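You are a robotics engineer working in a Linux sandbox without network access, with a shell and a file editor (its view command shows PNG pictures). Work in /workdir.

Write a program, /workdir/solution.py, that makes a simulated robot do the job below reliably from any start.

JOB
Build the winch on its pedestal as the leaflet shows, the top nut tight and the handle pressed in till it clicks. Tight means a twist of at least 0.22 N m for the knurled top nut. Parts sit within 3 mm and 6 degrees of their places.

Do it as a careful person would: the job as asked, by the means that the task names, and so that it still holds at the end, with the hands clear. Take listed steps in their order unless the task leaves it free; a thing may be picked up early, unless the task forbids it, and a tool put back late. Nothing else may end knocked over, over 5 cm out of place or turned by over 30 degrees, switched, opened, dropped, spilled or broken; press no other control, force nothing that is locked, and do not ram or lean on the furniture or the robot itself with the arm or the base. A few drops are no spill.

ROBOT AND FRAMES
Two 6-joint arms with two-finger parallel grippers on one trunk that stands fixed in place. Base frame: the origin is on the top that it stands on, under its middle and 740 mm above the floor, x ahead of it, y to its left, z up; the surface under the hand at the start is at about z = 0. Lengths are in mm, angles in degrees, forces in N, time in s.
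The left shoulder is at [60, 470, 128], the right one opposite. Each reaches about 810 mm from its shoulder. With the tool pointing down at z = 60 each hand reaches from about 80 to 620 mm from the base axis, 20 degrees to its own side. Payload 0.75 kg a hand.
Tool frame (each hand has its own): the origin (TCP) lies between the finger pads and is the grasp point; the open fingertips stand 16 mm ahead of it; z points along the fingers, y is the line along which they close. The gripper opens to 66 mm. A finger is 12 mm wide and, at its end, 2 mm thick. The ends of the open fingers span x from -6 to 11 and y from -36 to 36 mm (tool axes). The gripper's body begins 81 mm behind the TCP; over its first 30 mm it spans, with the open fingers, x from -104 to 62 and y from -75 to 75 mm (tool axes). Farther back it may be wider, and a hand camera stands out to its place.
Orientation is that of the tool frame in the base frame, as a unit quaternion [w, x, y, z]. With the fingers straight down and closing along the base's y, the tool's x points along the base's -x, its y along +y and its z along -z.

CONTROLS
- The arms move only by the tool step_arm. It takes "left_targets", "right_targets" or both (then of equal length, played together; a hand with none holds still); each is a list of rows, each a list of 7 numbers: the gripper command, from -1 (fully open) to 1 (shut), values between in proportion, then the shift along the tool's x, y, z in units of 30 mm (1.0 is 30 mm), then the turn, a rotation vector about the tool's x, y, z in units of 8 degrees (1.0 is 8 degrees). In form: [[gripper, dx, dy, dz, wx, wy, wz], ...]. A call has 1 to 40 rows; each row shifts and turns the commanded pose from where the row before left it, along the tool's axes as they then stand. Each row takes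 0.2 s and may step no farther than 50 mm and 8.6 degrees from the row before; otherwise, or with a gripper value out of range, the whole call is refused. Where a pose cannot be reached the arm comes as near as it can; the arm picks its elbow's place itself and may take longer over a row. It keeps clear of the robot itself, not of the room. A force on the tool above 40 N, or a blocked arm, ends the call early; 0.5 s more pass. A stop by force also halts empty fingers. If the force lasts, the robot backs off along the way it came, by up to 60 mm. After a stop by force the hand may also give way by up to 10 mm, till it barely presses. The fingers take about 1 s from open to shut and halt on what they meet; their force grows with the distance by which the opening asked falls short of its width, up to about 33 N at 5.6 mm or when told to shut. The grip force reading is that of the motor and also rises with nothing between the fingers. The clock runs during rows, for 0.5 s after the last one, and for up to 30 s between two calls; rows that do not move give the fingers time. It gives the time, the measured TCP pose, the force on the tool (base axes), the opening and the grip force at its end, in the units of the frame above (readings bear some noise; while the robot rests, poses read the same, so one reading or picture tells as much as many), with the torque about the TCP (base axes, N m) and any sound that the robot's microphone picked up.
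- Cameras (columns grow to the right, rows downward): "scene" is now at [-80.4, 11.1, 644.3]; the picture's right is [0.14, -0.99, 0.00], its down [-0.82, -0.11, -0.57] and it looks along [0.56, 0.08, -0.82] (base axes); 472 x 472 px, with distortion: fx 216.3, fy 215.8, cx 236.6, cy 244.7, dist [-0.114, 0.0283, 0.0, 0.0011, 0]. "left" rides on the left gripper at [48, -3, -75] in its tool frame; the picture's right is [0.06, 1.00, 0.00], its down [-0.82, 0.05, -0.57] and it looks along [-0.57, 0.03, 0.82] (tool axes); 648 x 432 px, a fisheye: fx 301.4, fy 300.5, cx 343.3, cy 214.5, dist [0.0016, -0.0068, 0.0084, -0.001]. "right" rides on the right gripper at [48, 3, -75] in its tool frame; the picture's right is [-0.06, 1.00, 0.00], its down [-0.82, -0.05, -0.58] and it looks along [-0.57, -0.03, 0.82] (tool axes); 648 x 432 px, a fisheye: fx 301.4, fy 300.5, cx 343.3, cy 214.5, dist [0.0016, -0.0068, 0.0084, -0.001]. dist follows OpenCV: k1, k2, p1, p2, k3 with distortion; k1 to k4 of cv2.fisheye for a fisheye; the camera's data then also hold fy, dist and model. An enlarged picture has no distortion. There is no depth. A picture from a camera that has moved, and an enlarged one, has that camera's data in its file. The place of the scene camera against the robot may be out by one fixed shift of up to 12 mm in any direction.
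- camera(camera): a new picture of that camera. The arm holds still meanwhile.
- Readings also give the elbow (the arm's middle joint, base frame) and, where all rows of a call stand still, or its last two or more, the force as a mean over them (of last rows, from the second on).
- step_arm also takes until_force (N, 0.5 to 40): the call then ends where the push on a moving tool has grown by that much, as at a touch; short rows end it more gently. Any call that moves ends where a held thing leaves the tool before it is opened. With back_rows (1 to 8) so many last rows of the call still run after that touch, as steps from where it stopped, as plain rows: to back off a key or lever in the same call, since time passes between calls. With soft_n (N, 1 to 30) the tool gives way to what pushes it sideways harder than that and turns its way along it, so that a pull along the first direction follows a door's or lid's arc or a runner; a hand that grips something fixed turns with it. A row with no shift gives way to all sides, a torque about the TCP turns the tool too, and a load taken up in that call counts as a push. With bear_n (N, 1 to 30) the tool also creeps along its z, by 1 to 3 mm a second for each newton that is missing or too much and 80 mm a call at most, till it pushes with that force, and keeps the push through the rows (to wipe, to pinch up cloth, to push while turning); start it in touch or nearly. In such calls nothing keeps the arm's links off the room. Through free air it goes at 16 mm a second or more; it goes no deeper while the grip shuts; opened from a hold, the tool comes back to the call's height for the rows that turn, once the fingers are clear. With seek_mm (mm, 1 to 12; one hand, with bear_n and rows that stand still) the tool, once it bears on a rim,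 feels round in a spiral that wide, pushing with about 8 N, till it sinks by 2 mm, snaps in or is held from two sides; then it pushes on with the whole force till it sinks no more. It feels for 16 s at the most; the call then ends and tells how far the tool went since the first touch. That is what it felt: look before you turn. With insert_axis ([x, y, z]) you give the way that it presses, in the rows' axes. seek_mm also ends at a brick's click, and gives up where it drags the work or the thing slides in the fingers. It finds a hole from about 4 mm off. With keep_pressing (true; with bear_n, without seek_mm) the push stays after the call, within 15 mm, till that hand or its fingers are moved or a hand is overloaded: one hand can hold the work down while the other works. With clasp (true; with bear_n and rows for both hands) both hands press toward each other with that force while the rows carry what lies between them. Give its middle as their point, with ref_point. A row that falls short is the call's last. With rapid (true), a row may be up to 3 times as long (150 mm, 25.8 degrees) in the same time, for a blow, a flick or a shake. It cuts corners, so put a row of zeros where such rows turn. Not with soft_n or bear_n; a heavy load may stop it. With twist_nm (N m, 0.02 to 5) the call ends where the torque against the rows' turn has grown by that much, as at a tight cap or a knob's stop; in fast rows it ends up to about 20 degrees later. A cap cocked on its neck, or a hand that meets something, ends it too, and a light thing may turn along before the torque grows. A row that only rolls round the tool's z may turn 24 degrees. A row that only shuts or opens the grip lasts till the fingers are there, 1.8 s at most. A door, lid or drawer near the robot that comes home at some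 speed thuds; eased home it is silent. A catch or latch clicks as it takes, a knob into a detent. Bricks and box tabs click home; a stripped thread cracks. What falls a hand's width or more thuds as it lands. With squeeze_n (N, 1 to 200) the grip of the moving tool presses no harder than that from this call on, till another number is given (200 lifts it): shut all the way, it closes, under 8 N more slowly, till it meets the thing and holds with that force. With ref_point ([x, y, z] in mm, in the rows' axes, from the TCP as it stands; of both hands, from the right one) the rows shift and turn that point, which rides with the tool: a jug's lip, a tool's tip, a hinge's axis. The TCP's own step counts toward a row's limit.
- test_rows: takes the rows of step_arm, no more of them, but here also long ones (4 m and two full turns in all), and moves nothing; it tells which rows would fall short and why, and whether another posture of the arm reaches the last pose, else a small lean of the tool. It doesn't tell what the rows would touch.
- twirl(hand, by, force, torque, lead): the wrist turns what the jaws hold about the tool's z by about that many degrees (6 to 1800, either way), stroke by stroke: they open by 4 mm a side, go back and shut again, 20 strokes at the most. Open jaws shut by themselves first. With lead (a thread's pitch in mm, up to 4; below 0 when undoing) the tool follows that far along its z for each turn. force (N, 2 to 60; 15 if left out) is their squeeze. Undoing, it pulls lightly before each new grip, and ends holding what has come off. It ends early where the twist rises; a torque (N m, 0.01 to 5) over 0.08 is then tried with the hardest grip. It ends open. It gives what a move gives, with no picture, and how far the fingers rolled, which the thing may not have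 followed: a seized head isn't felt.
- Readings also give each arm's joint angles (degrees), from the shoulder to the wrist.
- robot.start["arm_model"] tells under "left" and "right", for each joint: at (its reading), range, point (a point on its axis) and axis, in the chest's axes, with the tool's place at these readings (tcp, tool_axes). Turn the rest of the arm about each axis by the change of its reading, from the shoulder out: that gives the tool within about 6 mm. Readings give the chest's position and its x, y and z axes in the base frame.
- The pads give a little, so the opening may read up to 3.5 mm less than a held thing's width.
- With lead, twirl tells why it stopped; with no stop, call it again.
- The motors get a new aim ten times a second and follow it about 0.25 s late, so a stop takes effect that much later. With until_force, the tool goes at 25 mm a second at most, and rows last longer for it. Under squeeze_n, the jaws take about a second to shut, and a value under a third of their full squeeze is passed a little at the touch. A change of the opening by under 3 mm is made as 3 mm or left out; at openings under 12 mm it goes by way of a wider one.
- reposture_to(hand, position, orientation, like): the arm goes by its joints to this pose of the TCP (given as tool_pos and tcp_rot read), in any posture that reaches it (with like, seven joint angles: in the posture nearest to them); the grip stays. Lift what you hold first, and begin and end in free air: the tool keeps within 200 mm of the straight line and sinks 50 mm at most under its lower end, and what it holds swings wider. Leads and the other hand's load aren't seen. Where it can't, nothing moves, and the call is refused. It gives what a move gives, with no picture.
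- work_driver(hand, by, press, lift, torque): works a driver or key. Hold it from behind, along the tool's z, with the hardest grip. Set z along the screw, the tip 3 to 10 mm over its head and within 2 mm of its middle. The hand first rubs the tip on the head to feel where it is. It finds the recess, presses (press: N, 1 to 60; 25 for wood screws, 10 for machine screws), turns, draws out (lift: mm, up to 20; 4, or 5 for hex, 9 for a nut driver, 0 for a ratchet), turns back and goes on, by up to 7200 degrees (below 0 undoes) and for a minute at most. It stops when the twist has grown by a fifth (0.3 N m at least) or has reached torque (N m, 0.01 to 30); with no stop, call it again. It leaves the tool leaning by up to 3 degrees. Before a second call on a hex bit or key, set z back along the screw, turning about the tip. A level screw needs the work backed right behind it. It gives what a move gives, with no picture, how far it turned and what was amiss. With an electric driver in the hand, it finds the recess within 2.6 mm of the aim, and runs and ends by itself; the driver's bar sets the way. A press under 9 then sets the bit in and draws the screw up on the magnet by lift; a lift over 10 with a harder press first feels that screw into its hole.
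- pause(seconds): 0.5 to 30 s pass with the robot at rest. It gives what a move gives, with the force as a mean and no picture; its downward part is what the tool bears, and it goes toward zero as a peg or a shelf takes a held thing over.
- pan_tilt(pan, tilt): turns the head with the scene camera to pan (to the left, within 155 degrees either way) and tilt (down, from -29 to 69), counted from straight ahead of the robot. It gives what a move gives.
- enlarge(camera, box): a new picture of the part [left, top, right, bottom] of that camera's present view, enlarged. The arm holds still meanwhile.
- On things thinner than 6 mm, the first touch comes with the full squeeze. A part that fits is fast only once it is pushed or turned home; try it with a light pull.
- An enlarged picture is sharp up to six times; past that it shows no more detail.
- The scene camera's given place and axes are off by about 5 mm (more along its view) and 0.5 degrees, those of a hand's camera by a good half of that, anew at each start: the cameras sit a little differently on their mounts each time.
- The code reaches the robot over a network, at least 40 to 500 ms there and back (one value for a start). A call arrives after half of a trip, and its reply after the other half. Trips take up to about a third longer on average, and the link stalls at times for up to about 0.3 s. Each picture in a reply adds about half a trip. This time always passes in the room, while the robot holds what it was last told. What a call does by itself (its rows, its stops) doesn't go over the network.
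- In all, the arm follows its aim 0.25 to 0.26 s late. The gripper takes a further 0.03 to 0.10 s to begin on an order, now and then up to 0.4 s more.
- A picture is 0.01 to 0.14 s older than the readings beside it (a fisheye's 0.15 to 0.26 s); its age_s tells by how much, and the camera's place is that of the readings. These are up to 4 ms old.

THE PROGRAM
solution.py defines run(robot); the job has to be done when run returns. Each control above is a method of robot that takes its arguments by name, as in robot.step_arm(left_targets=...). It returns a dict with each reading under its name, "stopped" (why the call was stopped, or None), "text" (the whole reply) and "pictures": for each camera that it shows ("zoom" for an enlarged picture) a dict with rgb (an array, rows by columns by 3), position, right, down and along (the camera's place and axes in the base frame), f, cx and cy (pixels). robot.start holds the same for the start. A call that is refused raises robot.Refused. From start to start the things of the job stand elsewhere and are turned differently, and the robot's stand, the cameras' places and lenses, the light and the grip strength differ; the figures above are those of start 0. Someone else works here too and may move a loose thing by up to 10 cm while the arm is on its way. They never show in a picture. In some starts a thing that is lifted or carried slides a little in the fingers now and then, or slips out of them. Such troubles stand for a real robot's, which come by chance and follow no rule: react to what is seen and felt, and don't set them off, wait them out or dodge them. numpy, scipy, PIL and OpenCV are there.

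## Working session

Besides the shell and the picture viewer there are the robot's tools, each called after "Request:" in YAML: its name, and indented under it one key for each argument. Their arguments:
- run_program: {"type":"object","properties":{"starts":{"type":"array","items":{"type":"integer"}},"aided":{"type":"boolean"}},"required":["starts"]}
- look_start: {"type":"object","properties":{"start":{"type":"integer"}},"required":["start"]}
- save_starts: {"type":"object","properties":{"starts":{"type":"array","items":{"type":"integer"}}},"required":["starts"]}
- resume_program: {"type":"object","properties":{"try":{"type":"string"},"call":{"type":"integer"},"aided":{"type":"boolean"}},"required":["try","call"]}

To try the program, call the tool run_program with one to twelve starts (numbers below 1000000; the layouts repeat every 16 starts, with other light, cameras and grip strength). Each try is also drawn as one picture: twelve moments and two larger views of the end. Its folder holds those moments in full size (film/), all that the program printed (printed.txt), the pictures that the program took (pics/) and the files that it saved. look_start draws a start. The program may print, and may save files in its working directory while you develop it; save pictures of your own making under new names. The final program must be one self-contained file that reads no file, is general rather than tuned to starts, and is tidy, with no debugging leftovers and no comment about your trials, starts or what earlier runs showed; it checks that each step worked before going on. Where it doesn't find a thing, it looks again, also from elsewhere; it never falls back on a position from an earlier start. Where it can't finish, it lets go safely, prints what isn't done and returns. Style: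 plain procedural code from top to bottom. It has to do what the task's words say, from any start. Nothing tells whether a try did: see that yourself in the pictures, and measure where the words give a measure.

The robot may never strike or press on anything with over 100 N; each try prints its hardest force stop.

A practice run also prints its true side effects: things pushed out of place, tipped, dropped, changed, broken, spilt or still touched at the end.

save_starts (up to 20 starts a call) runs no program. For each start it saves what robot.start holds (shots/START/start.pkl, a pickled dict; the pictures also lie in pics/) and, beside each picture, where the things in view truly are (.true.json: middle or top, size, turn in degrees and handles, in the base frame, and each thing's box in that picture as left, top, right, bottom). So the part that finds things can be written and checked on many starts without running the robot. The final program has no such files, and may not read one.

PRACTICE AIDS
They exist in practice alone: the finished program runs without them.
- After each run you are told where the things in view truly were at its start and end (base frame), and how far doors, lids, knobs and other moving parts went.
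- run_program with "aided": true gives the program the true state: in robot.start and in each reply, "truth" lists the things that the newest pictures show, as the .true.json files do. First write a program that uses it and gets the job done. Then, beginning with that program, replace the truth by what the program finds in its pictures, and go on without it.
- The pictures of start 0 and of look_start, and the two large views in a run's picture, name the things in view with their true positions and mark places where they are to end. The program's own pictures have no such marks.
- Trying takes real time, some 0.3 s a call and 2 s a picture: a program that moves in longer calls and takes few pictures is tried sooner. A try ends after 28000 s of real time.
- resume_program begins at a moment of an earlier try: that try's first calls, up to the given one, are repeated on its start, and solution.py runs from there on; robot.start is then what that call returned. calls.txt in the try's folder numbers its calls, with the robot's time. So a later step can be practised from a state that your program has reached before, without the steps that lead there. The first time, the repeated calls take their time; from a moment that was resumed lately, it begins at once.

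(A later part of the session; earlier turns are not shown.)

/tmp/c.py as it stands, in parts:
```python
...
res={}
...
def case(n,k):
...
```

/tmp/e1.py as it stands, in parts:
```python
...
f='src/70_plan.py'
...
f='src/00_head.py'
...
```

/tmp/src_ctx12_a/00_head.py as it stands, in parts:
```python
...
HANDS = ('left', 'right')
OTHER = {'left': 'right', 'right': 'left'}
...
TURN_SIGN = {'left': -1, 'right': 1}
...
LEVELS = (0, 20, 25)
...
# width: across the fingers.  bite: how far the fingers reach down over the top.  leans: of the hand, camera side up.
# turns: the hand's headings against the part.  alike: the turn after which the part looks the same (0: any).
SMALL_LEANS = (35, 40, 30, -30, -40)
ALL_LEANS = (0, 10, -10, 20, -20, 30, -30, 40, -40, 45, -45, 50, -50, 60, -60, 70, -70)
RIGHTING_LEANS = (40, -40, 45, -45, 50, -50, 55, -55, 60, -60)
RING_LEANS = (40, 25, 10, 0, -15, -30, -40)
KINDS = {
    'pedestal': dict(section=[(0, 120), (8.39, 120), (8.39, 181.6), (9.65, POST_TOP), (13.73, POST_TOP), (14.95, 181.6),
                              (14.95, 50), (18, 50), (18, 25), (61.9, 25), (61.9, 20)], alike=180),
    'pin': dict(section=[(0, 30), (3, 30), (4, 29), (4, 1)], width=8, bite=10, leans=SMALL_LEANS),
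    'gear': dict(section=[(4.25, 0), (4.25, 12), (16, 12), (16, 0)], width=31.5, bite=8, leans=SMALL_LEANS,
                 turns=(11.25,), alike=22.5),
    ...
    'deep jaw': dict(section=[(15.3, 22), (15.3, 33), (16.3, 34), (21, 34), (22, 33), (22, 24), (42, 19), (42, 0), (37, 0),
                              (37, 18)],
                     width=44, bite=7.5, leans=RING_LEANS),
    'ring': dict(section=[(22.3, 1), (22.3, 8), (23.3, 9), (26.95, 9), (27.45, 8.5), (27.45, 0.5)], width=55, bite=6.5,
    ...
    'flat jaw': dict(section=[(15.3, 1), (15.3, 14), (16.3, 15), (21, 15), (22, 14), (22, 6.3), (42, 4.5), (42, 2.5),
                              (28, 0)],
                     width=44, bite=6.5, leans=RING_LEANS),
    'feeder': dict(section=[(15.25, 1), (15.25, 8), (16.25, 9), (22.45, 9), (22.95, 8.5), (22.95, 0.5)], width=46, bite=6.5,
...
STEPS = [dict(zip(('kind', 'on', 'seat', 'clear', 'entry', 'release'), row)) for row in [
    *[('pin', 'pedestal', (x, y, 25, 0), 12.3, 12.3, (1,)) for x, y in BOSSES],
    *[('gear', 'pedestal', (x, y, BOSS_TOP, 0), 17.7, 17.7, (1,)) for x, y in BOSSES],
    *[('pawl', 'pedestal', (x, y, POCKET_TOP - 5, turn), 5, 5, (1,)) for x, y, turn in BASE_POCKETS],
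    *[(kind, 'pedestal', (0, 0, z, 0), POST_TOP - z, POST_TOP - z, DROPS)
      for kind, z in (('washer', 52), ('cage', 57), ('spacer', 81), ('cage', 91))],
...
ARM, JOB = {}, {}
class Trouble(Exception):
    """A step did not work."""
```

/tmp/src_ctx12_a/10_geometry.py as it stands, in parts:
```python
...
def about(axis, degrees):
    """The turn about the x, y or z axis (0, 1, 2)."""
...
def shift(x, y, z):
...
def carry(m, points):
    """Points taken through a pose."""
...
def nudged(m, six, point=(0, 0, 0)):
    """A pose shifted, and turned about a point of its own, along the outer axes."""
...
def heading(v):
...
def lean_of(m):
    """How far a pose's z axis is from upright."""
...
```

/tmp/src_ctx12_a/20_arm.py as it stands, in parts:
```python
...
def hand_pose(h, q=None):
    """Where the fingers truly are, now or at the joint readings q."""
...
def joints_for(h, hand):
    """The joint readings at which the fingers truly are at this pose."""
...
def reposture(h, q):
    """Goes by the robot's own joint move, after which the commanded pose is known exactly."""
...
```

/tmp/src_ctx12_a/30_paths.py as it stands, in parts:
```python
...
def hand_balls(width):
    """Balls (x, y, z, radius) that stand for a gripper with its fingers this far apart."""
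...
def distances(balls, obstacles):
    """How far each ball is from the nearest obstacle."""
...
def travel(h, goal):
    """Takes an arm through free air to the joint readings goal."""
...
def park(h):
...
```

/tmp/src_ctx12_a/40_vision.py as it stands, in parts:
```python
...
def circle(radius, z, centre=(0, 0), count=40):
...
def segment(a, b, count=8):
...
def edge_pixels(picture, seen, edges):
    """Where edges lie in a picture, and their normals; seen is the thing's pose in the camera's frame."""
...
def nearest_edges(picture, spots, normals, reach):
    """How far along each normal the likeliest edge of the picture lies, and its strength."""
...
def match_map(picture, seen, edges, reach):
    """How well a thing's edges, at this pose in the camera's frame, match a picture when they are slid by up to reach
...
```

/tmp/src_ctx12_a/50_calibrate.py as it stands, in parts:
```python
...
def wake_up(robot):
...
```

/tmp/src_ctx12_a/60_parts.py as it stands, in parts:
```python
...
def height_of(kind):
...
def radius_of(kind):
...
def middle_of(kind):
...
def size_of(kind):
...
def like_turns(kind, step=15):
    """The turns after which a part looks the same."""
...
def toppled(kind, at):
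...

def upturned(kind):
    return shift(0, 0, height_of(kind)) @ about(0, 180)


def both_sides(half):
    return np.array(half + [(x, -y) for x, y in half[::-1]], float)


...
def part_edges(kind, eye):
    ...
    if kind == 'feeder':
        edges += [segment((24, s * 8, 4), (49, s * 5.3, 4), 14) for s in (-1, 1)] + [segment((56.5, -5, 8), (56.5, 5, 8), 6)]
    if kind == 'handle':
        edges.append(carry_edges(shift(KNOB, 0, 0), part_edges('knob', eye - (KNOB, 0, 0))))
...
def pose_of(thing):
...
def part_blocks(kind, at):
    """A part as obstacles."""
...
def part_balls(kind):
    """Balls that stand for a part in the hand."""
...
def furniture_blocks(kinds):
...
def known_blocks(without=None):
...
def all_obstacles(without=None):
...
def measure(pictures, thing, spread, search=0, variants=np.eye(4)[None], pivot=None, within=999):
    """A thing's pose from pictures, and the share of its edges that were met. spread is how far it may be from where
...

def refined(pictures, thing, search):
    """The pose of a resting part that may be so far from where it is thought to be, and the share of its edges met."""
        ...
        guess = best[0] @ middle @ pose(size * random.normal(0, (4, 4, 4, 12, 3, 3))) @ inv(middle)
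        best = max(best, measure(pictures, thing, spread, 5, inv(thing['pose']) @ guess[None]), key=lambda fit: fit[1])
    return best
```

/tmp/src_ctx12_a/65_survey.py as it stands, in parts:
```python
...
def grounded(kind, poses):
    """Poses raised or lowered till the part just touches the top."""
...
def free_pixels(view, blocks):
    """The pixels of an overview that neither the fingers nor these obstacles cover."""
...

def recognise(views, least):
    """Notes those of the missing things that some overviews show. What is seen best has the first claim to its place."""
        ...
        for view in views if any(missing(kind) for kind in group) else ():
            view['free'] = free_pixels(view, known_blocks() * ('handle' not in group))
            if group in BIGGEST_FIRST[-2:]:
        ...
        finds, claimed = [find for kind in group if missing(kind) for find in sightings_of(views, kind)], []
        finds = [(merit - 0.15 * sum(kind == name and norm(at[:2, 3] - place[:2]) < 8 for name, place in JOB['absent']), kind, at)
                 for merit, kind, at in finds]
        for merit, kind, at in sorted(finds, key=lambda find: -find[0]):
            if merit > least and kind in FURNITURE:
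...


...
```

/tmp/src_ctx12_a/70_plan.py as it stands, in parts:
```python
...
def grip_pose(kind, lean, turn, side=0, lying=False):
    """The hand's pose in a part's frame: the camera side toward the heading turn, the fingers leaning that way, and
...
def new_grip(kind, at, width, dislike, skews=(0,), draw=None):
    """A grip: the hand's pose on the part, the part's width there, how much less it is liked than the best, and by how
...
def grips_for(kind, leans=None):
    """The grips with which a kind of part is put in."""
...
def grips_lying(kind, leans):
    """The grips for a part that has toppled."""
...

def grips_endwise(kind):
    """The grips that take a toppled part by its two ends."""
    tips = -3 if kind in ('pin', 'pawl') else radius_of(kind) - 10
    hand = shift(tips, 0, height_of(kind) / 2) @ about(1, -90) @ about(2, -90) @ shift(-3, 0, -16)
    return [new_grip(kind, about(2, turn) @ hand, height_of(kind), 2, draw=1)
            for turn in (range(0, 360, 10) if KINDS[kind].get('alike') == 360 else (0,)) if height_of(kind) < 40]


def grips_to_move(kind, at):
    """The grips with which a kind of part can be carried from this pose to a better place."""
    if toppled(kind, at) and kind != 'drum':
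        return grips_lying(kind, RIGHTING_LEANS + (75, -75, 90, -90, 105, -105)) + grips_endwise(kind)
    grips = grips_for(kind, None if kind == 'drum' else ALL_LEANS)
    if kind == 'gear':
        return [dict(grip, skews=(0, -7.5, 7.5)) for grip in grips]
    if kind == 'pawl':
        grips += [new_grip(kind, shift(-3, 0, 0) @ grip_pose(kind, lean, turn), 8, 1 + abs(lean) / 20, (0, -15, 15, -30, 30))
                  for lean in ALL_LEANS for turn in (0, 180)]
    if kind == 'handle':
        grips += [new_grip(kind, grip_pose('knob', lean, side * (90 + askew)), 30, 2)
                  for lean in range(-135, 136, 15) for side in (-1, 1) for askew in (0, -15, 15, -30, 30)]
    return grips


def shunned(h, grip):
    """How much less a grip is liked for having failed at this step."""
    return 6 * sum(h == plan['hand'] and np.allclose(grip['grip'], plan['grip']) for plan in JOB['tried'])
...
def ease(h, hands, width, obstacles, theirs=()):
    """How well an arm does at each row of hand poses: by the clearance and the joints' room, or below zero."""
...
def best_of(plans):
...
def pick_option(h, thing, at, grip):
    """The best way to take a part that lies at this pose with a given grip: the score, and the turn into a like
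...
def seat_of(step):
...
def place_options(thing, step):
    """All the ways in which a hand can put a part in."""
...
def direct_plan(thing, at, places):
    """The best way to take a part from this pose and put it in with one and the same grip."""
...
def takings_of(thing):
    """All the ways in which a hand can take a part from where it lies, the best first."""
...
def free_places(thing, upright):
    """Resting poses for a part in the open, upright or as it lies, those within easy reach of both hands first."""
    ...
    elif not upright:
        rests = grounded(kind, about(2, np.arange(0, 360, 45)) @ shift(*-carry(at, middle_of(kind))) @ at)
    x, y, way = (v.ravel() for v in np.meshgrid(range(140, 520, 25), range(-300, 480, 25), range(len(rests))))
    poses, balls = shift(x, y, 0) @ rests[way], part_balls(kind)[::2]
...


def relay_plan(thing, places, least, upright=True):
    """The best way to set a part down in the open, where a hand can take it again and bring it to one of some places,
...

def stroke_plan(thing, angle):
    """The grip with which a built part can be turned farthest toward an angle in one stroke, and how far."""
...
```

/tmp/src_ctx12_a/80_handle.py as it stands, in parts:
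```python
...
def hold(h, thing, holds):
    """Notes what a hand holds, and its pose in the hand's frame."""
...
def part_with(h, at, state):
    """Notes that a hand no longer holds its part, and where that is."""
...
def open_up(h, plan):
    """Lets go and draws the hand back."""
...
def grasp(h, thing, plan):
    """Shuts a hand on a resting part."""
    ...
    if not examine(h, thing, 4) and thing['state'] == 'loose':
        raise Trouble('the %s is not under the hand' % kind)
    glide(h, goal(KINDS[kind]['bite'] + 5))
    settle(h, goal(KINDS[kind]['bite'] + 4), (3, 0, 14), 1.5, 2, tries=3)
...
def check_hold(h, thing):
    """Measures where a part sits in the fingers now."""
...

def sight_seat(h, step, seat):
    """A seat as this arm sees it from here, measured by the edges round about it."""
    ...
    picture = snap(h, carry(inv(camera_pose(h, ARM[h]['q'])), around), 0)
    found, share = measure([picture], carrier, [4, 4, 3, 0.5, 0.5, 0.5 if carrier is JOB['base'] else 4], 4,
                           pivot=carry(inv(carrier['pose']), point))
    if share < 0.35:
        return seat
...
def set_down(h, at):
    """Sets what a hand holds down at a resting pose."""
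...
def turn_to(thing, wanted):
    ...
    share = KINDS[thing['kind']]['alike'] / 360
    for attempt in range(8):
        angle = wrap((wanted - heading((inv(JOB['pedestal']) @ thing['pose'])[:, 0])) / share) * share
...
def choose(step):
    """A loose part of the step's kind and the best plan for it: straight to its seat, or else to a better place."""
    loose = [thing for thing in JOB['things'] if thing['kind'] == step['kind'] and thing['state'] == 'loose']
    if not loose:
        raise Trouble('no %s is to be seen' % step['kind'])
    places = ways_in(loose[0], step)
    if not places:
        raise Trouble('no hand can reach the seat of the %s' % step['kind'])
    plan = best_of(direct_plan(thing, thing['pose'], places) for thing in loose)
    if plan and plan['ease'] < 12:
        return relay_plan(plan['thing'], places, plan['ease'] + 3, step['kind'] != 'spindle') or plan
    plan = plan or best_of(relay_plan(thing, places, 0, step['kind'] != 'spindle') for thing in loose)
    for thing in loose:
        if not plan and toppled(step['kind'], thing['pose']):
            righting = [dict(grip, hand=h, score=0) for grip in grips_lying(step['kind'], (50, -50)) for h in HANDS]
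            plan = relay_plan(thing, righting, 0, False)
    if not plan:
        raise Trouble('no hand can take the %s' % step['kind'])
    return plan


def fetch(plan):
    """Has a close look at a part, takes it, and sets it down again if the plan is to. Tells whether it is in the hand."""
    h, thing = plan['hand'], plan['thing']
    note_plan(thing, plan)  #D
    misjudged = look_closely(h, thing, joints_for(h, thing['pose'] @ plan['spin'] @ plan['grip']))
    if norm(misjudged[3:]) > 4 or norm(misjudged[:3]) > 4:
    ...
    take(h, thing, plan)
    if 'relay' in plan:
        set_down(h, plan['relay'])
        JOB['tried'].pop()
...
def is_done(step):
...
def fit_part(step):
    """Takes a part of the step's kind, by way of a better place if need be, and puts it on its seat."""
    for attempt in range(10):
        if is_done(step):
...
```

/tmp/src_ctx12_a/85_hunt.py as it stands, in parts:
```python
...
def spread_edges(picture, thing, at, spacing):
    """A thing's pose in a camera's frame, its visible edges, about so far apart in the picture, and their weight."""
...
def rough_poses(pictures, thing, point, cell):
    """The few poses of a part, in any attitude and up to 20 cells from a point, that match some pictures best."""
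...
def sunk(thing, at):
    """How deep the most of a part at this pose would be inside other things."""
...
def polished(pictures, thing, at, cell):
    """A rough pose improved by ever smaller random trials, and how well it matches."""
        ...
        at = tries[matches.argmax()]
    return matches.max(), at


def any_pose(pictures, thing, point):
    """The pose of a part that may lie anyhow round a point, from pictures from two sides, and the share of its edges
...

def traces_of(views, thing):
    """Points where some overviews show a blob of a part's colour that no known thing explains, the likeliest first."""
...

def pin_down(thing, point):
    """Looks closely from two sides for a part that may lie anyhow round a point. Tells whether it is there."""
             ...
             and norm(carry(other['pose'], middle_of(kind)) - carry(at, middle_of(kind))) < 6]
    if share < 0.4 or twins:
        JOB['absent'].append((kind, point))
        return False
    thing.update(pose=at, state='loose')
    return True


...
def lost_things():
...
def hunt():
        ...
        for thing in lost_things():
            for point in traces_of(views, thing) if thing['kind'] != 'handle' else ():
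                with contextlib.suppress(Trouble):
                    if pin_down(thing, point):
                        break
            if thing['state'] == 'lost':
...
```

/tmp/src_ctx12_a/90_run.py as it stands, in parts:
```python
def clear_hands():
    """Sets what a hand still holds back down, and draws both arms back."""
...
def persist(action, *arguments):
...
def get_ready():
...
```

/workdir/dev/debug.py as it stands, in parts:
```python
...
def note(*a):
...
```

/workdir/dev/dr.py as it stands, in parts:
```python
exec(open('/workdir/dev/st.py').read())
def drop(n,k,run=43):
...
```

View /workdir/v/a.png

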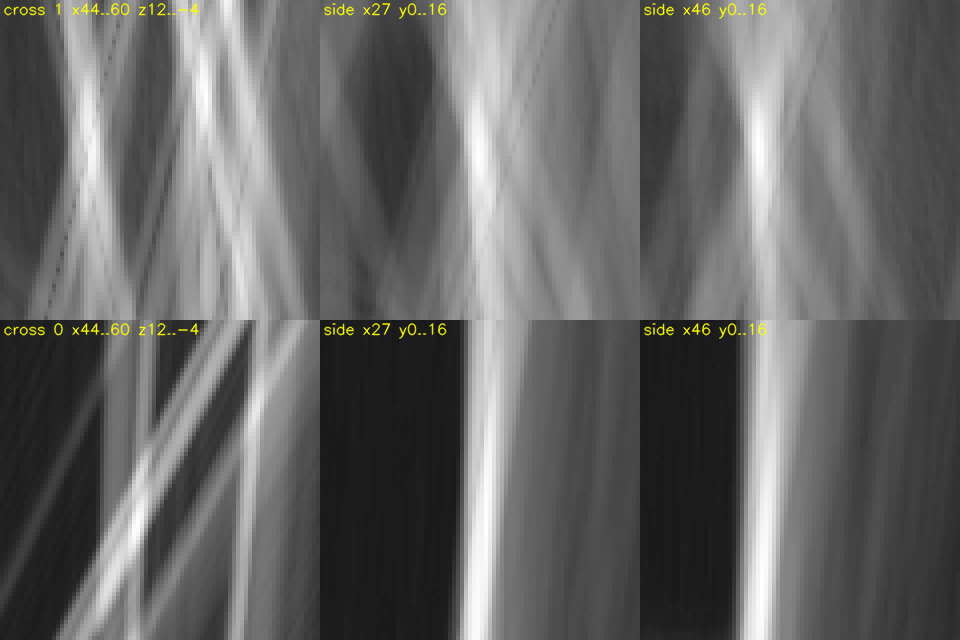

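```bash
cd /workdir; python - <<'E'
import sys; sys.path.insert(0,'dev')
from ed import *
P='src/60_parts.py'
sub(P,"""        edges += [segment((24, s * 8, 4), (49, s * 5.3, 4), 14) for s in (-1, 1)] + [segment((56.5, -5, 8), (56.5, 5, 8), 6)]
""","""        x, z = (48.4, 4.7) if eye[2] > 0 else (50.3, 0.4)
        edges += [segment((24, s * 8.2, z), (48, s * 5.75, z), 20) for s in (-1, 1)]
        edges += [segment((x, -5, z), (x, 5, z)), segment((56.5, -5, 7.7), (56.5, 5, 7.7))]
""")
sub(P,"""def both_sides(half):""","""def squared(kind, at):
    \"\"\"A part's pose, turned about its middle till its axis is upright or level, whichever is nearer.\"\"\"
    hinge = about(2, heading(at[:, 2]))[:3, 1]
    return nudged(at, np.r_[0, 0, 0, hinge * (90 * round(lean_of(at) / 90) - lean_of(at))], middle_of(kind))


def both_sides(half):""")
H='src/85_hunt.py'
cut(H,"def any_pose(","def traces_of(",'''def landed(kind, at):
    """A part's pose, raised or lowered onto the top or the pedestal if it is near to either."""
    gaps = np.array(LEVELS) - carry(at, part_balls(kind)[:, :3])[:, 2].min()
    lower = gaps[abs(gaps).argmin()]
    return shift(0, 0, lower * (abs(lower) < 6)) @ at


def shows_step(pictures, at):
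    """Whether the feeder's ring stands out over the root of its arm, as it does on its upper side alone."""
    arc = circle(22.7, 9, count=120)[np.r_[-5:5]]
    return any(np.median(nearest_edges(picture, *edge_pixels(picture, inv(picture['pose']) @ at, arc), 8)[1]) > 0.014
               for picture in pictures)


def any_pose(pictures, thing, point):
    """The pose of a part that may lie anyhow round a point, from pictures from two sides, and the share of its edges
    met. Where it can be, the part is taken to lie squarely, and on the top or on the pedestal."""
    kind, middle = thing['kind'], middle_of(thing['kind'])
    cell, spin = max(size_of(kind) / 21, 0.6), 12 if 'alike' in KINDS[kind] else 0.01
    for picture in pictures:
        picture['scale'] = picture['f'] / carry(inv(picture['pose']), point)[2]
    fits = [polished(pictures, thing, at, cell) for at in rough_poses(pictures, thing, point, cell)]
    at, share = measure(pictures, dict(thing, pose=max(fits, key=lambda fit: fit[0])[1]), [6, 6, 6, 12, 12, spin], pivot=middle)
    square = landed(kind, squared(kind, at))
    tilt, turns = (3, (0,)) if abs(square[2, 2]) < 0.5 else (0.01, np.arange(-9, 10, 3) * (spin > 1))
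    square, square_share = measure(pictures, dict(thing, pose=square), [6, 6, 6, tilt, tilt, spin], 3, about(2, turns), middle)
    if square_share > share - 0.1:
        at, share = square, square_share
    if kind == 'feeder' and abs(at[2, 2]) > 0.7:
        at = at @ upturned(kind) if at[2, 2] < 0 else at
        at = at if shows_step(pictures, at) else at @ upturned(kind)
        at, share = measure(pictures, dict(thing, pose=at), [1, 1, 1, 0.01, 0.01, 3], pivot=middle)
    return landed(kind, at), share * (sunk(thing, at) < 5)


''')
sub(H,"def pin_down(thing, point):","def pin_down(thing, point, least):")
sub(H,"""    if share < 0.4 or twins:
        JOB['absent'].append((kind, point))
        return False
    thing.update(pose=at, state='loose')
    return True
""","""    if share < 0.4 or twins:
        JOB['absent'].append((kind, point))
    elif share > least:
        thing.update(pose=at, state='loose')
    return thing['state'] == 'loose'
""")
sub(H,"""            for point in traces_of(views, thing) if thing['kind'] != 'handle' else ():
                with contextlib.suppress(Trouble):
                    if pin_down(thing, point):
""","""            below = carry(thing['pose'], middle_of(thing['kind'])) - (0, 0, 0.4 * size_of(thing['kind']))
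            for point in traces_of(views, thing) + [below] if thing['kind'] != 'handle' else ():
                with contextlib.suppress(Trouble):
                    if pin_down(thing, point, least - 0.12):
""")
S='src/65_survey.py'
sub(S,"view['free'] = free_pixels(view, known_blocks() * ('handle' not in group))","view['free'] = free_pixels(view, furniture_blocks(['leaflet']) if 'handle' in group else known_blocks())")
sub(S,"""        finds = [(merit - 0.15 * sum(kind == name and norm(at[:2, 3] - place[:2]) < 8 for name, place in JOB['absent']), kind, at)
                 for merit, kind, at in finds]
""","""        finds = [(merit - 0.15 * times_absent(kind, at[:3, 3]), kind, at) for merit, kind, at in finds]
""")
sub(S,"def recognise(views, least):",'''def times_absent(kind, point):
    """How often a kind of part has been looked for in vain at a point."""
    return sum(kind == name and norm((point - place)[:2]) < (45 if kind == 'handle' else 8) for name, place in JOB['absent'])


def recognise(views, least):''')
E
python build.py; cat > /tmp/ev.py <<'E'
exec(open('/tmp/c.py').read().split("if __name__")[0])
exec(open('/workdir/dev/pd.py').read())
DBG['draw']=False; lib.note=lambda *a:None
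C=pd_cases()
if sys.argv[1]=='0':
  for c in C:
    if c['share']>=0.4 or c['kind']=='feeder':
        P,th=pd_load(c)
        if th is None: th=things(c['kind'])[0]
        at,sh=any_pose(P,th,c['point']); d=norm(carry(at,middle_of(c['kind']))-c['mid'])
        if d>1.5 or abs(sh-c['share'])>0.06 or abs(lean_of(at)-c['lean'])>4: print(c['n'],c['t'],c['kind'],'d %.1f lean %.0f>%.0f share %.2f>%.2f'%(d,c['lean'],lean_of(at),c['share'],sh),flush=True)
  for c in [c for c in C if c['n']==47 and c['t'] in(2155,2253,2380)]:
    P,th=pd_load(c); at,sh=any_pose(P,th,carry(th['pose'],middle_of('spindle'))-(0,0,25)); print(carry(at,middle_of('spindle')),lean_of(at),sh)
else:
  for n,k in res:
    d=drop(n,k); th=d['thing']; old=res[n,k][0]; m=middle_of(th['kind'])
    at,sh=any_pose(d['close'][:2],th,carry(old,m)+(3,-4,2)); dd=norm(carry(at,m)-carry(old,m))
    if dd>1.5 or abs(sh-res[n,k][1])>0.08 or abs(abs(at[2,2])-abs(old[2,2]))>0.07: print(n,k,th['kind'],'d %.1f lean %.0f>%.0f (true %s) share %.2f>%.2f'%(dd,lean_of(old),lean_of(at),d['truth'] and d['truth'].get('tilt'),res[n,k][1],sh),res[n,k][2],flush=True)
print('end')
E
(OMP_NUM_THREADS=1 python /tmp/ev.py 0 > /tmp/ev0.txt 2>&1 &) ; (OMP_NUM_THREADS=1 python /tmp/ev.py 1 > /tmp/ev1.txt 2>&1 &); sleep 5; cat /tmp/ev0.txt /tmp/ev1.txt
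```

```text
2518 lines
```

```bash
cd /workdir; python - <<'E'
import sys; sys.path.insert(0,'dev')
from ed import *
P='src/70_plan.py'
cut(P,"def grips_endwise(kind):","    grips = grips_for(kind, None if kind == 'drum' else ALL_LEANS)",'''def grips_endwise(kind):
    """The grips that take a toppled part by its two ends; a small one also with the very corners of the fingers."""
    spots = ((-3, 0), (0.5, 0), (-1, 4), (-1, -4)) if kind in ('pin', 'pawl') else ((radius_of(kind) - 10, 0),)
    hand = about(1, -90) @ about(2, -90) @ shift(-3, 0, -16)
    return [new_grip(kind, about(2, turn) @ shift(*spot, height_of(kind) / 2) @ hand, height_of(kind), 2 + 4 * (k > 0), draw=1)
            for turn in (range(0, 360, 15) if KINDS[kind].get('alike') == 360 else (0,))
            for k, spot in enumerate(spots) if height_of(kind) < 40]


def grips_inverted(kind):
    """The grips for a part that lies upside down: across it, or across its wall where it is too wide."""
    shape = KINDS[kind]
    aside, deeper, width = shape.get('wall', (0, 0, shape['width']))
    return [new_grip(kind, upturned(kind) @ shift(0, side * aside, -deeper) @ grip_pose(kind, lean, turn), width, abs(lean) / 15, draw=1)
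            for lean in (0, 15, -15, 30, -30) for turn in shape.get('turns', (0,)) for side in ((1, -1) if aside else (1,))]


def grips_to_move(kind, at):
    """The grips with which a kind of part can be carried from this pose to a better place."""
    if inverted(kind, at):
        return grips_inverted(kind)
    if toppled(kind, at) and kind != 'drum':
        shaft = [new_grip(kind, shift(4 * np.sign(lean), 0, -down) @ grip_pose(kind, lean, 0, lying=True), 16, 2, draw=1)
                 for lean in (60, -60, 90, -90, 120, -120) for down in (35, 65) if kind == 'spindle']
        return grips_lying(kind, RIGHTING_LEANS + (75, -75, 90, -90, 105, -105)) + grips_endwise(kind) + shaft
''')
sub(P,"""        rests = grounded(kind, about(2, np.arange(0, 360, 45)) @ shift(*-carry(at, middle_of(kind))) @ at)
""","""        rests = grounded(kind, about(2, np.arange(0, 360, 45)) @ shift(*-carry(at, middle_of(kind))) @ squared(kind, at))
""")
sub(P,"def stroke_plan(thing, angle):",'''def turnover_plan(thing):
    """The best way to turn a part over: one hand holds it out, the other takes it from the far side and sets it down."""
    kind, obstacles, plans = thing['kind'], all_obstacles(thing), []
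    x, z, way, lean, spin = (v.ravel() for v in np.meshgrid((260, 340), (300, 380), (-30, 0, 30), (65, 90, 115), range(0, 360, 30)))

    def ease_at(h, grip, poses):
        return ease(h, np.stack([poses @ grip['grip'] @ shift(0, 0, -d) for d in (0, 45)], 1), grip['opening'], obstacles)

    def fingers(grip):
        return carry(grip['grip'], hand_balls(grip['opening'])[:, :3])
    onwards = [dict(grip, grip=about(2, turn) @ grip['grip'], draw=1, spin=np.eye(4))
               for grip in grips_for(kind, (0, 15, -15)) for turn in like_turns(kind, 45)]
    for taking in takings_of(thing):
        h = taking['hand']
        meetings = shift(x, 0, z) @ about(2, way + 90 * TURN_SIGN[h]) @ about(1, lean) @ about(2, spin)
        giving = ease_at(h, taking, meetings)
        best = np.argsort(-giving)[:60]
        for onward in onwards:
            room = cdist(fingers(taking), fingers(onward)).min()
            score = np.minimum(giving[best], ease_at(OTHER[h], onward, meetings[best])) if room > 12 else np.zeros(1)
            if score.max() > 0:
                plans.append(dict(taking, score=taking['score'] + score.max() + min(room, 20) / 2, onward=onward,
                                  meeting=meetings[best[score.argmax()]]))
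        if len(plans) >= 20:
            break
    plan = best_of(plans)
    for at in free_places(thing, True) if plan else ():
        score, spin = pick_option(OTHER[plan['hand']], thing, at, plan['onward'])
        if score > 8:
            return dict(plan, relay=at @ spin)
    return None


def unblocking_plan(thing):
    """The best way to set aside a loose part that keeps the hands from this one."""
    middle, plans = np.r_[carry(thing['pose'], middle_of(thing['kind'])), 0], []
    for other in JOB['things']:
        if other is not thing and other['state'] == 'loose' and distances(middle, part_blocks(other['kind'], other['pose'])[:] + []) < 60:
            other['state'] = 'lost'
            freed = takings_of(thing)
            other['state'] = 'loose'
            plans.append(freed and relay_plan(other, None, 0, other['kind'] != 'spindle'))
    return best_of(plans)


def stroke_plan(thing, angle):''')
sub(P,"""    middle, plans = np.r_[carry(thing['pose'], middle_of(thing['kind'])), 0], []
    for other in JOB['things']:
        if other is not thing and other['state'] == 'loose' and distances(middle, part_blocks(other['kind'], other['pose'])[:] + []) < 60:
""","""    plans, points = [], carry(thing['pose'], part_balls(thing['kind'])[:, :3])
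    for other in JOB['things']:
        near = cdist(points, carry(other['pose'], part_balls(other['kind'])[:, :3])).min() < 60
        if near and other is not thing and other['state'] == 'loose':
""")
sub('src/60_parts.py',"def upturned(kind):",'''def inverted(kind, at):
    return kind in ('deep jaw', 'flat jaw', 'feeder') and lean_of(at) > 120


def upturned(kind):''')
D='src/00_head.py'
sub(D,"""                              (37, 18)],
                     width=44, bite=7.5, leans=RING_LEANS),""","""                              (37, 18)], width=44, bite=7.5, leans=RING_LEANS, wall=(39.2, 4.5, 5.7)),""")
sub(D,"""                              (28, 0)],
                     width=44, bite=6.5, leans=RING_LEANS),""","""                              (28, 0)], width=44, bite=6.5, leans=RING_LEANS, wall=(27.9, 3.5, 28.2)),""")
sub(D,"""# turns: the hand's headings against the part.  alike: the turn after which the part looks the same (0: any).
""","""# turns: the hand's headings against the part.  alike: the turn after which the part looks the same (any, if left out).
# wall: a grip on the underside (how far off the axis, how much deeper, how wide).  over: the part that it is fitted to.
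""")
H='src/80_handle.py'
sub(H,"""        raise Trouble('the %s is not under the hand' % kind)
""","""        thing['state'] = 'loose' if kind == 'handle' else 'lost'
        raise Trouble('the %s is not under the hand' % kind)
""")
sub(H,"""    found, share = measure([picture], carrier, [4, 4, 3, 0.5, 0.5, 0.5 if carrier is JOB['base'] else 4], 4,
                           pivot=carry(inv(carrier['pose']), point))
""","""    spread, pivot = [4, 4, 3, 0.5, 0.5, 0.5 if carrier is JOB['base'] else 4], carry(inv(carrier['pose']), point)
    found, share = max((measure([picture], carrier, spread, search, pivot=pivot) for search in (4, 0)), key=lambda fit: fit[1])
""")
sub(H,"def sight_seat(h, step, seat):",'''def hand_over(h, thing, plan):
    """Holds a part out and passes it to the other hand."""
    g = OTHER[h]
    travel(h, joints_for(h, plan['meeting'] @ inv(ARM[h]['holds'])))
    check_hold(h, thing)
    offered = dict(thing, pose=pose_of(thing))
    grasp(g, offered, plan['onward'])
    part_with(h, plan['relay'], 'loose')
    hold(g, thing, inv(hand_pose(g)) @ offered['pose'])
    ARM[g]['plan'] = plan['onward']
    open_up(h, plan)
    park(h)


def sight_seat(h, step, seat):''')
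cut(H,"    plan = best_of(direct_plan(thing, thing['pose'], places) for thing in loose)","def fetch(plan):","""    plan = best_of(direct_plan(thing, thing['pose'], places) for thing in loose)
    if plan and plan['ease'] < 12:
        return relay_plan(plan['thing'], places, plan['ease'] + 3, kind != 'spindle') or plan
    plan = plan or best_of(turnover_plan(thing) if inverted(kind, thing['pose']) else relay_plan(thing, places, 0, kind != 'spindle')
                           for thing in loose)
    for thing in loose:
        if not plan and toppled(kind, thing['pose']):
            righting = [dict(grip, hand=h, score=0) for grip in grips_lying(kind, (50, -50)) for h in HANDS]
            plan = relay_plan(thing, righting, 0, False)
    plan = plan or best_of(unblocking_plan(thing) for thing in loose)
    if not plan:
        for thing in loose:
            thing['state'] = 'lost'
        raise Trouble('no hand can take the %s' % kind)
    return plan


""")
sub(H,"""    loose = [thing for thing in JOB['things'] if thing['kind'] == step['kind'] and thing['state'] == 'loose']
    if not loose:
        raise Trouble('no %s is to be seen' % step['kind'])""","""    kind = step['kind']
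    loose = [thing for thing in JOB['things'] if thing['kind'] == kind and thing['state'] == 'loose']
    if not loose:
        raise Trouble('no %s is to be seen' % kind)""")
sub(H,"raise Trouble('no hand can reach the seat of the %s' % step['kind'])","raise Trouble('no hand can reach the seat of the %s' % kind)")
sub(H,"""    if 'relay' in plan:
        set_down(h, plan['relay'])""","""    if 'meeting' in plan:
        hand_over(h, thing, plan)
    if 'relay' in plan:
        set_down(thing['hand'], plan['relay'])""")
sub('src/90_run.py',"for attempt in range(8):","for attempt in range(10):")
E
python build.py; cat /tmp/ev0.txt /tmp/ev1.txt
```

```text
2602 lines
18 0 pin d 0.3 lean 91>90 (true 90) share 0.80>0.89 True
```

```bash
cd /workdir; python - <<'E'
import sys; sys.path.insert(0,'dev')
from ed import *
sub('src/70_plan.py',"""        rests = grounded(kind, about(2, np.arange(0, 360, 45)) @ shift(*-carry(at, middle_of(kind))) @ squared(kind, at))
""","""        lying = squared(kind, at) if toppled(kind, at) else about(1, 90)
        rests = grounded(kind, about(2, np.arange(0, 360, 45)) @ shift(*-carry(lying, middle_of(kind))) @ lying)
""")
E
python build.py; cat > /tmp/a.py <<'E'
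exec(open('/tmp/c.py').read().split("if __name__")[0])
import time
def show(step):
    t0=time.time()
    try:
        p=choose(step); g=p['grip']
        print('  ',p['thing']['kind'],p['hand'],'w',p['width'],'score %.0f ease %.0f'%(p['score'],p['ease']),'relay' in p and p['relay'][:3,3].round(),'meeting' in p and (p['meeting'][:3,3],p['meeting'][:3,2].round(1)),'%.0f s'%(time.time()-t0),flush=True)
    except Trouble as e: print('  FAIL',e,'%.0f s'%(time.time()-t0),flush=True)
for r,n,s in((45,42,'trouble505'),(45,35,'trouble2656')):
    load(r,n,s); JOB['tried']=[]; print(n); show(STEPS[JOB['done']])
for (n,k),v in res.items():
    if 'jaw' in STEPS[k]['kind'] and lean_of(v[0])>120:
        th=case(n,k); print(n,k,lean_of(v[0]).round(),v[0][:3,3]); show(STEPS[k])
for n in(2,7):
    at_step(n,16); th=things('feeder')[0]; th['pose']=th['pose']@upturned('feeder'); print(n); show(STEPS[16])
E
OMP_NUM_THREADS=1 timeout 570 python /tmp/a.py;  cat /tmp/ev0.txt /tmp/ev1.txt
```

```text
2603 lines
42
   pin left w 30 score 33 ease 8 [132. -38.   8.] False 16 s
35
   spindle right w 16 score 62 ease 16 [127.  47.  12.] False 3 s
17 15 180.0 [162.12  31.02  15.  ]
   flat jaw left w 28.2 score 41 ease 14 [ 140. -100.    0.] (array([340.,   0., 380.]), array([ 0.5, -0.8, -0.4])) 1 s
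19 13 180.0 [519.71  48.92  34.  ]
   deep jaw left w 5.7 score 42 ease 16 [ 140. -100.    0.] (array([340.,   0., 380.]), array([ 0.5, -0.8, -0.4])) 1 s
22 15 180.0 [-116.58  229.94   15.  ]
   flat jaw left w 28.2 score 41 ease 14 [ 290. -150.    0.] (array([340.,   0., 380.]), array([ 0.5, -0.8, -0.4])) 2 s
31 15 180.0 [205.68  16.38  15.  ]
   flat jaw left w 28.2 score 41 ease 14 [165.   0.   0.] (array([340.,   0., 380.]), array([ 0.5, -0.8, -0.4])) 1 s
2
   feeder right w 46 score 39 ease 12 [140.   0.   0.] (array([260.,   0., 300.]), array([0., 1., 0.])) 4 s
7
   feeder right w 46 score 37 ease 11 [165.   0.   0.] (array([260.,   0., 300.]), array([0., 1., 0.])) 4 s
34 1198 pawl d 0.4 lean 87>90 share 0.61>0.72
34 2583 spindle d 2.8 lean 84>88 share 0.65>0.61
35 302 pin d 3.4 lean 71>90 share 0.47>0.54
18 0 pin d 0.3 lean 91>90 (true 90) share 0.80>0.89 True
```

```bash
cd /workdir; cat > t/m_rec2.py <<'E'
def run(robot):
    wake_up(robot)
    seed=int(abs(sum(robot.start['left_tool_pos']))*10); rng=np.random.default_rng(seed)
    get_ready(); failed=[]; todo={}
    def cycle(k):
        step=STEPS[k]
        for attempt in range(10):
            if is_done(step): return
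            plan=choose(step)
            if 'relay' not in plan and not todo[k] and not any(t['kind']==step['kind'] for t in lost_things()): return
            if fetch(plan):
                h,th=plan['hand'],plan['thing']; todo[k]=max(todo[k]-1,0)
                goal=joints_for(h,shift(0,0,step['clear']+14)@seat_of(step)@about(2,plan['seat_spin'])@inv(ARM[h]['holds']))
                if ARM[h]['adrift']: reposture(h,ARM[h]['aim'])
                if step['kind'] in('pin','spindle','handle') and rng.random()<0.3: travel(h,goal); let_fall(h,th,goal,rng,1)
                else: let_fall(h,th,goal,rng,0.1)
                raise Trouble('the %s was let fall'%th['kind'])
        raise Trouble('too many moves')
    for k,n in ((16,2),(15,2),(13,1),(0,2),(18,2),(19,2),(10,1),(16,1),(15,1)):
        if any(f[0]==k for f in failed): continue
        JOB['done']=k; todo[k]=n
        if k==0: things=[t for t in JOB['things'] if t['kind']=='pin']; things[1]['state']='built'; things[1]['step']=None; things[1]['step']=dict(on='x')
        try: persist(cycle,k)
        except (Trouble,robot.Refused) as e:
            failed.append((k,STEPS[k]['kind'],str(e))); note('GAVE UP',k,str(e))
            for t in lost_things(): t['state']='gone'
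            JOB['feared']=[]
            try: clear_hands()
            except Trouble: break
    try: clear_hands()
    except Trouble: pass
    print('failed',failed); DBG['troubles']=[t for t in DBG['troubles'] if 'let fall' not in t]; note_end()
E
cat > /tmp/mc2.py <<'E'
exec(open('/workdir/dev/st.py').read())
import time
lib.note=lambda *a:None
rng=np.random.default_rng(int(sys.argv[1])); t0=time.time(); N=0
while time.time()-t0<float(sys.argv[2]):
    n=int(rng.integers(16)); k=int(rng.choice([0,0,1,2,4,5,6,7,8,11,14,17,18])); step=STEPS[k]; kind=step['kind']
    at_step(n,k); th=[t for t in things(kind) if t['state']=='loose']; t=th[rng.integers(len(th))]
    for o in th: o['state']='lost'
    lying=kind in('pin','spindle') or kind in('pawl','cage') and rng.random()<.5
    rest=about(2,rng.uniform(0,360))@about(0,90*lying); rest=grounded(kind,rest@shift(*-middle_of(kind)))
    P=JOB['pedestal'][:2,3]; p=P+(t['pose'][:2,3]-P)*rng.random()+rng.normal(size=2)*60; b=part_balls(kind); O=[x[:6]+[2e4] for x in all_obstacles(t)]
    def gapof(at): return distances(np.insert(carry(shift(0,0,1e4)@at,b[:,:3]),3,b[:,3],axis=1),O).min()
    at=shift(*p,0)@rest
    if gapof(at)<3: continue
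    d=about(2,rng.uniform(0,360))[:2,0]
    for i in range(200):
        if gapof(shift(*d,0)@at)<0: break
        at=shift(*d,0)@at
    else: continue
    if lying and rng.random()<.7:
        for i in range(60):
            o=shift(*d*1.0+rng.normal(size=2)*.3,0)@nudged(at,[0,0,0,0,0,rng.normal()*5],middle_of(kind))
            if gapof(o)>0: at=o
    t.update(pose=at,state='loose'); N+=1
    if step['on']=='drum' and not place_options(t,step): step=STEPS[23-k]
    t1=time.time()
    try:
        for i in range(4):
            p=choose(step)
            if 'relay' not in p: break
            if p['thing'] is not t: print('   moved',p['thing']['kind'],'for',kind)
            p['thing']['pose']=p['relay']
        else: raise Trouble('endless')
    except Trouble as e:
        print(N,n,k,kind,lying,carry(at,middle_of(kind))[:2].round(),(carry(at,middle_of(kind))[:2]-P).round(),str(e),i,len(takings_of(t)),'%.0f s'%(time.time()-t1),flush=True)
        pickle.dump((n,k,JOB['things'].index(t) if 0 else [x is t for x in JOB['things']].index(True),at),open('/tmp/mcf_%s_%d.pkl'%(sys.argv[1],N),'wb'))
    except Exception as e: print(N,n,k,kind,repr(e)[:60],flush=True)
print('total',N)
E
sleep 420; cat /tmp/ev0.txt /tmp/ev1.txt
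```

```text
34 1198 pawl d 0.4 lean 87>90 share 0.61>0.72
34 2583 spindle d 2.8 lean 84>88 share 0.65>0.61
35 302 pin d 3.4 lean 71>90 share 0.47>0.54
35 434 pin d 2.1 lean 80>91 share 0.55>0.56
35 2138 feeder d 0.1 lean 0>0 share 0.54>0.63
36 2312 feeder d 4.0 lean 20>0 share 0.31>0.48
36 2349 feeder d 6.2 lean 75>89 share 0.18>0.17
36 2388 feeder d 1.2 lean 0>0 share 0.46>0.59
41 419 pin d 1.3 lean 7>0 share 0.47>0.37
41 1315 pawl d 0.6 lean 95>91 share 0.61>0.52
42 462 pin d 1.1 lean 83>87 share 0.52>0.43
42 2069 feeder d 0.5 lean 2>179 share 0.55>0.62
42 2640 spindle d 1.7 lean 87>90 share 0.66>0.73
44 2320 feeder d 0.7 lean 0>1 share 0.48>0.59
47 1187 pawl d 1.4 lean 0>6 share 0.68>0.67
47 1685 feeder d 0.4 lean 2>180 share 0.62>0.61
47 2720 spindle d 2.7 lean 92>92 share 0.42>0.34
18 0 pin d 0.3 lean 91>90 (true 90) share 0.80>0.89 True
31 9 cage d 8.7 lean 97>93 (true 0) share 0.43>0.19 False
18 10 drum d 9.1 lean 84>91 (true 108) share 0.10>0.06 False
end
```

```bash
cd /workdir; python - <<'E'
import sys; sys.path.insert(0,'dev')
from ed import *
H='src/85_hunt.py'
sub(H,"""    square, square_share = measure(pictures, dict(thing, pose=square), [6, 6, 6, tilt, tilt, spin], 3, about(2, turns), middle)
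    if square_share > share - 0.1:
        at, share = square, square_share
""","""    square, square_share = surest(measure(pictures, dict(thing, pose=square), [6, 6, 6, tilt, tilt, spin], search,
                                          about(2, turns), middle) for search in (3, 0))
    if square_share > share - 0.1:
        at, share = square, max(share, square_share)
""")
sub(H,"""    fits = [polished(pictures, thing, at, cell) for at in rough_poses(pictures, thing, point, cell)]
    at, share = measure(pictures, dict(thing, pose=max(fits, key=lambda fit: fit[0])[1]), [6, 6, 6, 12, 12, spin], pivot=middle)
""","""    at = surest(polished(pictures, thing, at, cell) for at in rough_poses(pictures, thing, point, cell))[0]
    at, share = measure(pictures, dict(thing, pose=at), [6, 6, 6, 12, 12, spin], pivot=middle)
""")
sub(H,"return matches.max(), at","return at, matches.max()")
sub('src/80_handle.py',"found, share = max((measure([picture], carrier, spread, search, pivot=pivot) for search in (4, 0)), key=lambda fit: fit[1])","found, share = surest(measure([picture], carrier, spread, search, pivot=pivot) for search in (4, 0))")
sub('src/60_parts.py',"best = max(best, measure(pictures, thing, spread, 5, inv(thing['pose']) @ guess[None]), key=lambda fit: fit[1])","best = surest([best, measure(pictures, thing, spread, 5, inv(thing['pose']) @ guess[None])])")
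sub('src/60_parts.py',"def refined(pictures, thing, search):",'''def surest(fits):
    """Of some poses, each with how well it matches, the one that matches best."""
    return max(fits, key=lambda fit: fit[1])


def refined(pictures, thing, search):''')
E
sleep 45; tail -4 /tmp/ev0.txt; python build.py t/drop.py t/m_rec2.py; (OMP_NUM_THREADS=1 nice -n 19 python /tmp/mc2.py 1 2400 > /tmp/mc2.txt 2>&1 &)
```

```text
[ 500.36 -184.09   87.64] 89.08503873782774 0.3048128342245989
[ 505.15 -135.9    61.  ] 179.99998566270241 0.20304568527918782
[ 474.37 -150.76   90.73] 18.71791063543693 0.5063520871143375
end
2661 lines
```

```bash
cd /workdir; cat > /tmp/a.py <<'E'
exec(open('/workdir/dev/pd.py').read())
DBG['draw']=False; lib.note=lambda *a:None
C=pd_cases(); m=middle_of('spindle')
for c in [c for c in C if c['n']==47 and c['t'] in(2155,2253)]:
    P,th=pd_load(c); point=carry(th['pose'],m)-(0,0,25); cell=size_of('spindle')/21; print(point,th['pose'][:3,3])
    for p in P: p['scale']=p['f']/carry(inv(p['pose']),point)[2]
    true=polished(P,th,shift(486,-155,90)@about(0,20)@shift(0,0,-61),cell)[0]
    for at in rough_poses(P,th,point,cell):
        a,s=polished(P,th,at,cell); print('  ',carry(at,m).round(),round(lean_of(at)),'->',carry(a,m).round(),round(lean_of(a)),round(s,2))
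    for p in P:
        seen,edges,w=spread_edges(p,th,true,3*cell); mm,sh=match_map(p,seen,edges,30*cell*p['scale']); print(len(edges),w,mm[len(mm)//2,len(mm)//2],mm.max(),sh,p['scale'],p['rgb'].shape)
E
python /tmp/a.py
```

```text
[ 489.24 -139.95   91.84] [ 489.19 -139.74   55.84]
   [ 498. -187.   98.] 124 -> [ 499. -180.   94.] 112 0.73
   [ 501. -187.   92.] 101 -> [ 500. -181.   88.] 103 0.83
   [ 498. -137.   33.] 0 -> [ 504. -144.   33.] 12 0.42
   [ 525. -196.   33.] 101 -> [ 528. -183.   23.] 86 0.48
   [ 504. -137.   68.] 169 -> [ 503. -140.   67.] 162 0.64
   [ 510. -190.   33.] 34 -> [ 517. -191.   25.] 40 0.36
   [ 504. -155.   65.] 23 -> [ 503. -155.   69.] 28 0.44
   [ 498. -196.   86.] 79 -> [ 500. -184.   87.] 87 0.93
   [ 480. -158.   56.] 23 -> [ 483. -160.   51.] 37 0.53
   [ 507. -178.  104.] 79 -> [ 502. -183.   94.] 94 0.77
29 2.320595787106084 0.12957484 0.20549345 9.1 3.0594509977259956 (648, 648, 3)
35 2.4322992790977875 0.12081638 0.130014 9.0 3.022725294857859 (648, 648, 3)
[ 489.24 -139.95   91.84] [ 489.19 -139.74   55.84]
   [ 507. -134.   53.] 11 -> [ 507. -123.   31.] 14 0.52
   [ 498. -193.   80.] 101 -> [ 500. -192.   83.] 102 0.69
   [ 480. -193.   38.] 45 -> [ 482. -190.   43.] 43 0.63
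   [ 501. -134.   59.] 169 -> [ 506. -139.   57.] 164 0.75
   [ 510. -173.   77.] 23 -> [ 509. -163.   75.] 27 0.55
   [ 486. -131.   41.] 11 -> [ 495. -134.   35.] 7 0.3
   [ 480. -101.   92.] 56 -> [ 482. -100.   89.] 65 0.48
   [ 483. -134.   77.] 169 -> [ 484. -132.   70.] 164 0.59
   [ 504. -158.   62.] 169 -> [ 504. -152.   60.] 164 0.45
   [ 498. -196.   83.] 124 -> [ 500. -198.   82.] 104 0.71
27 2.2795070569547775 0.1318703 0.18267697 10.0 3.3777364373662593 (648, 648, 3)
31 2.359611061770567 0.07965045 0.1369086 9.6 3.2517094160827593 (648, 648, 3)
```

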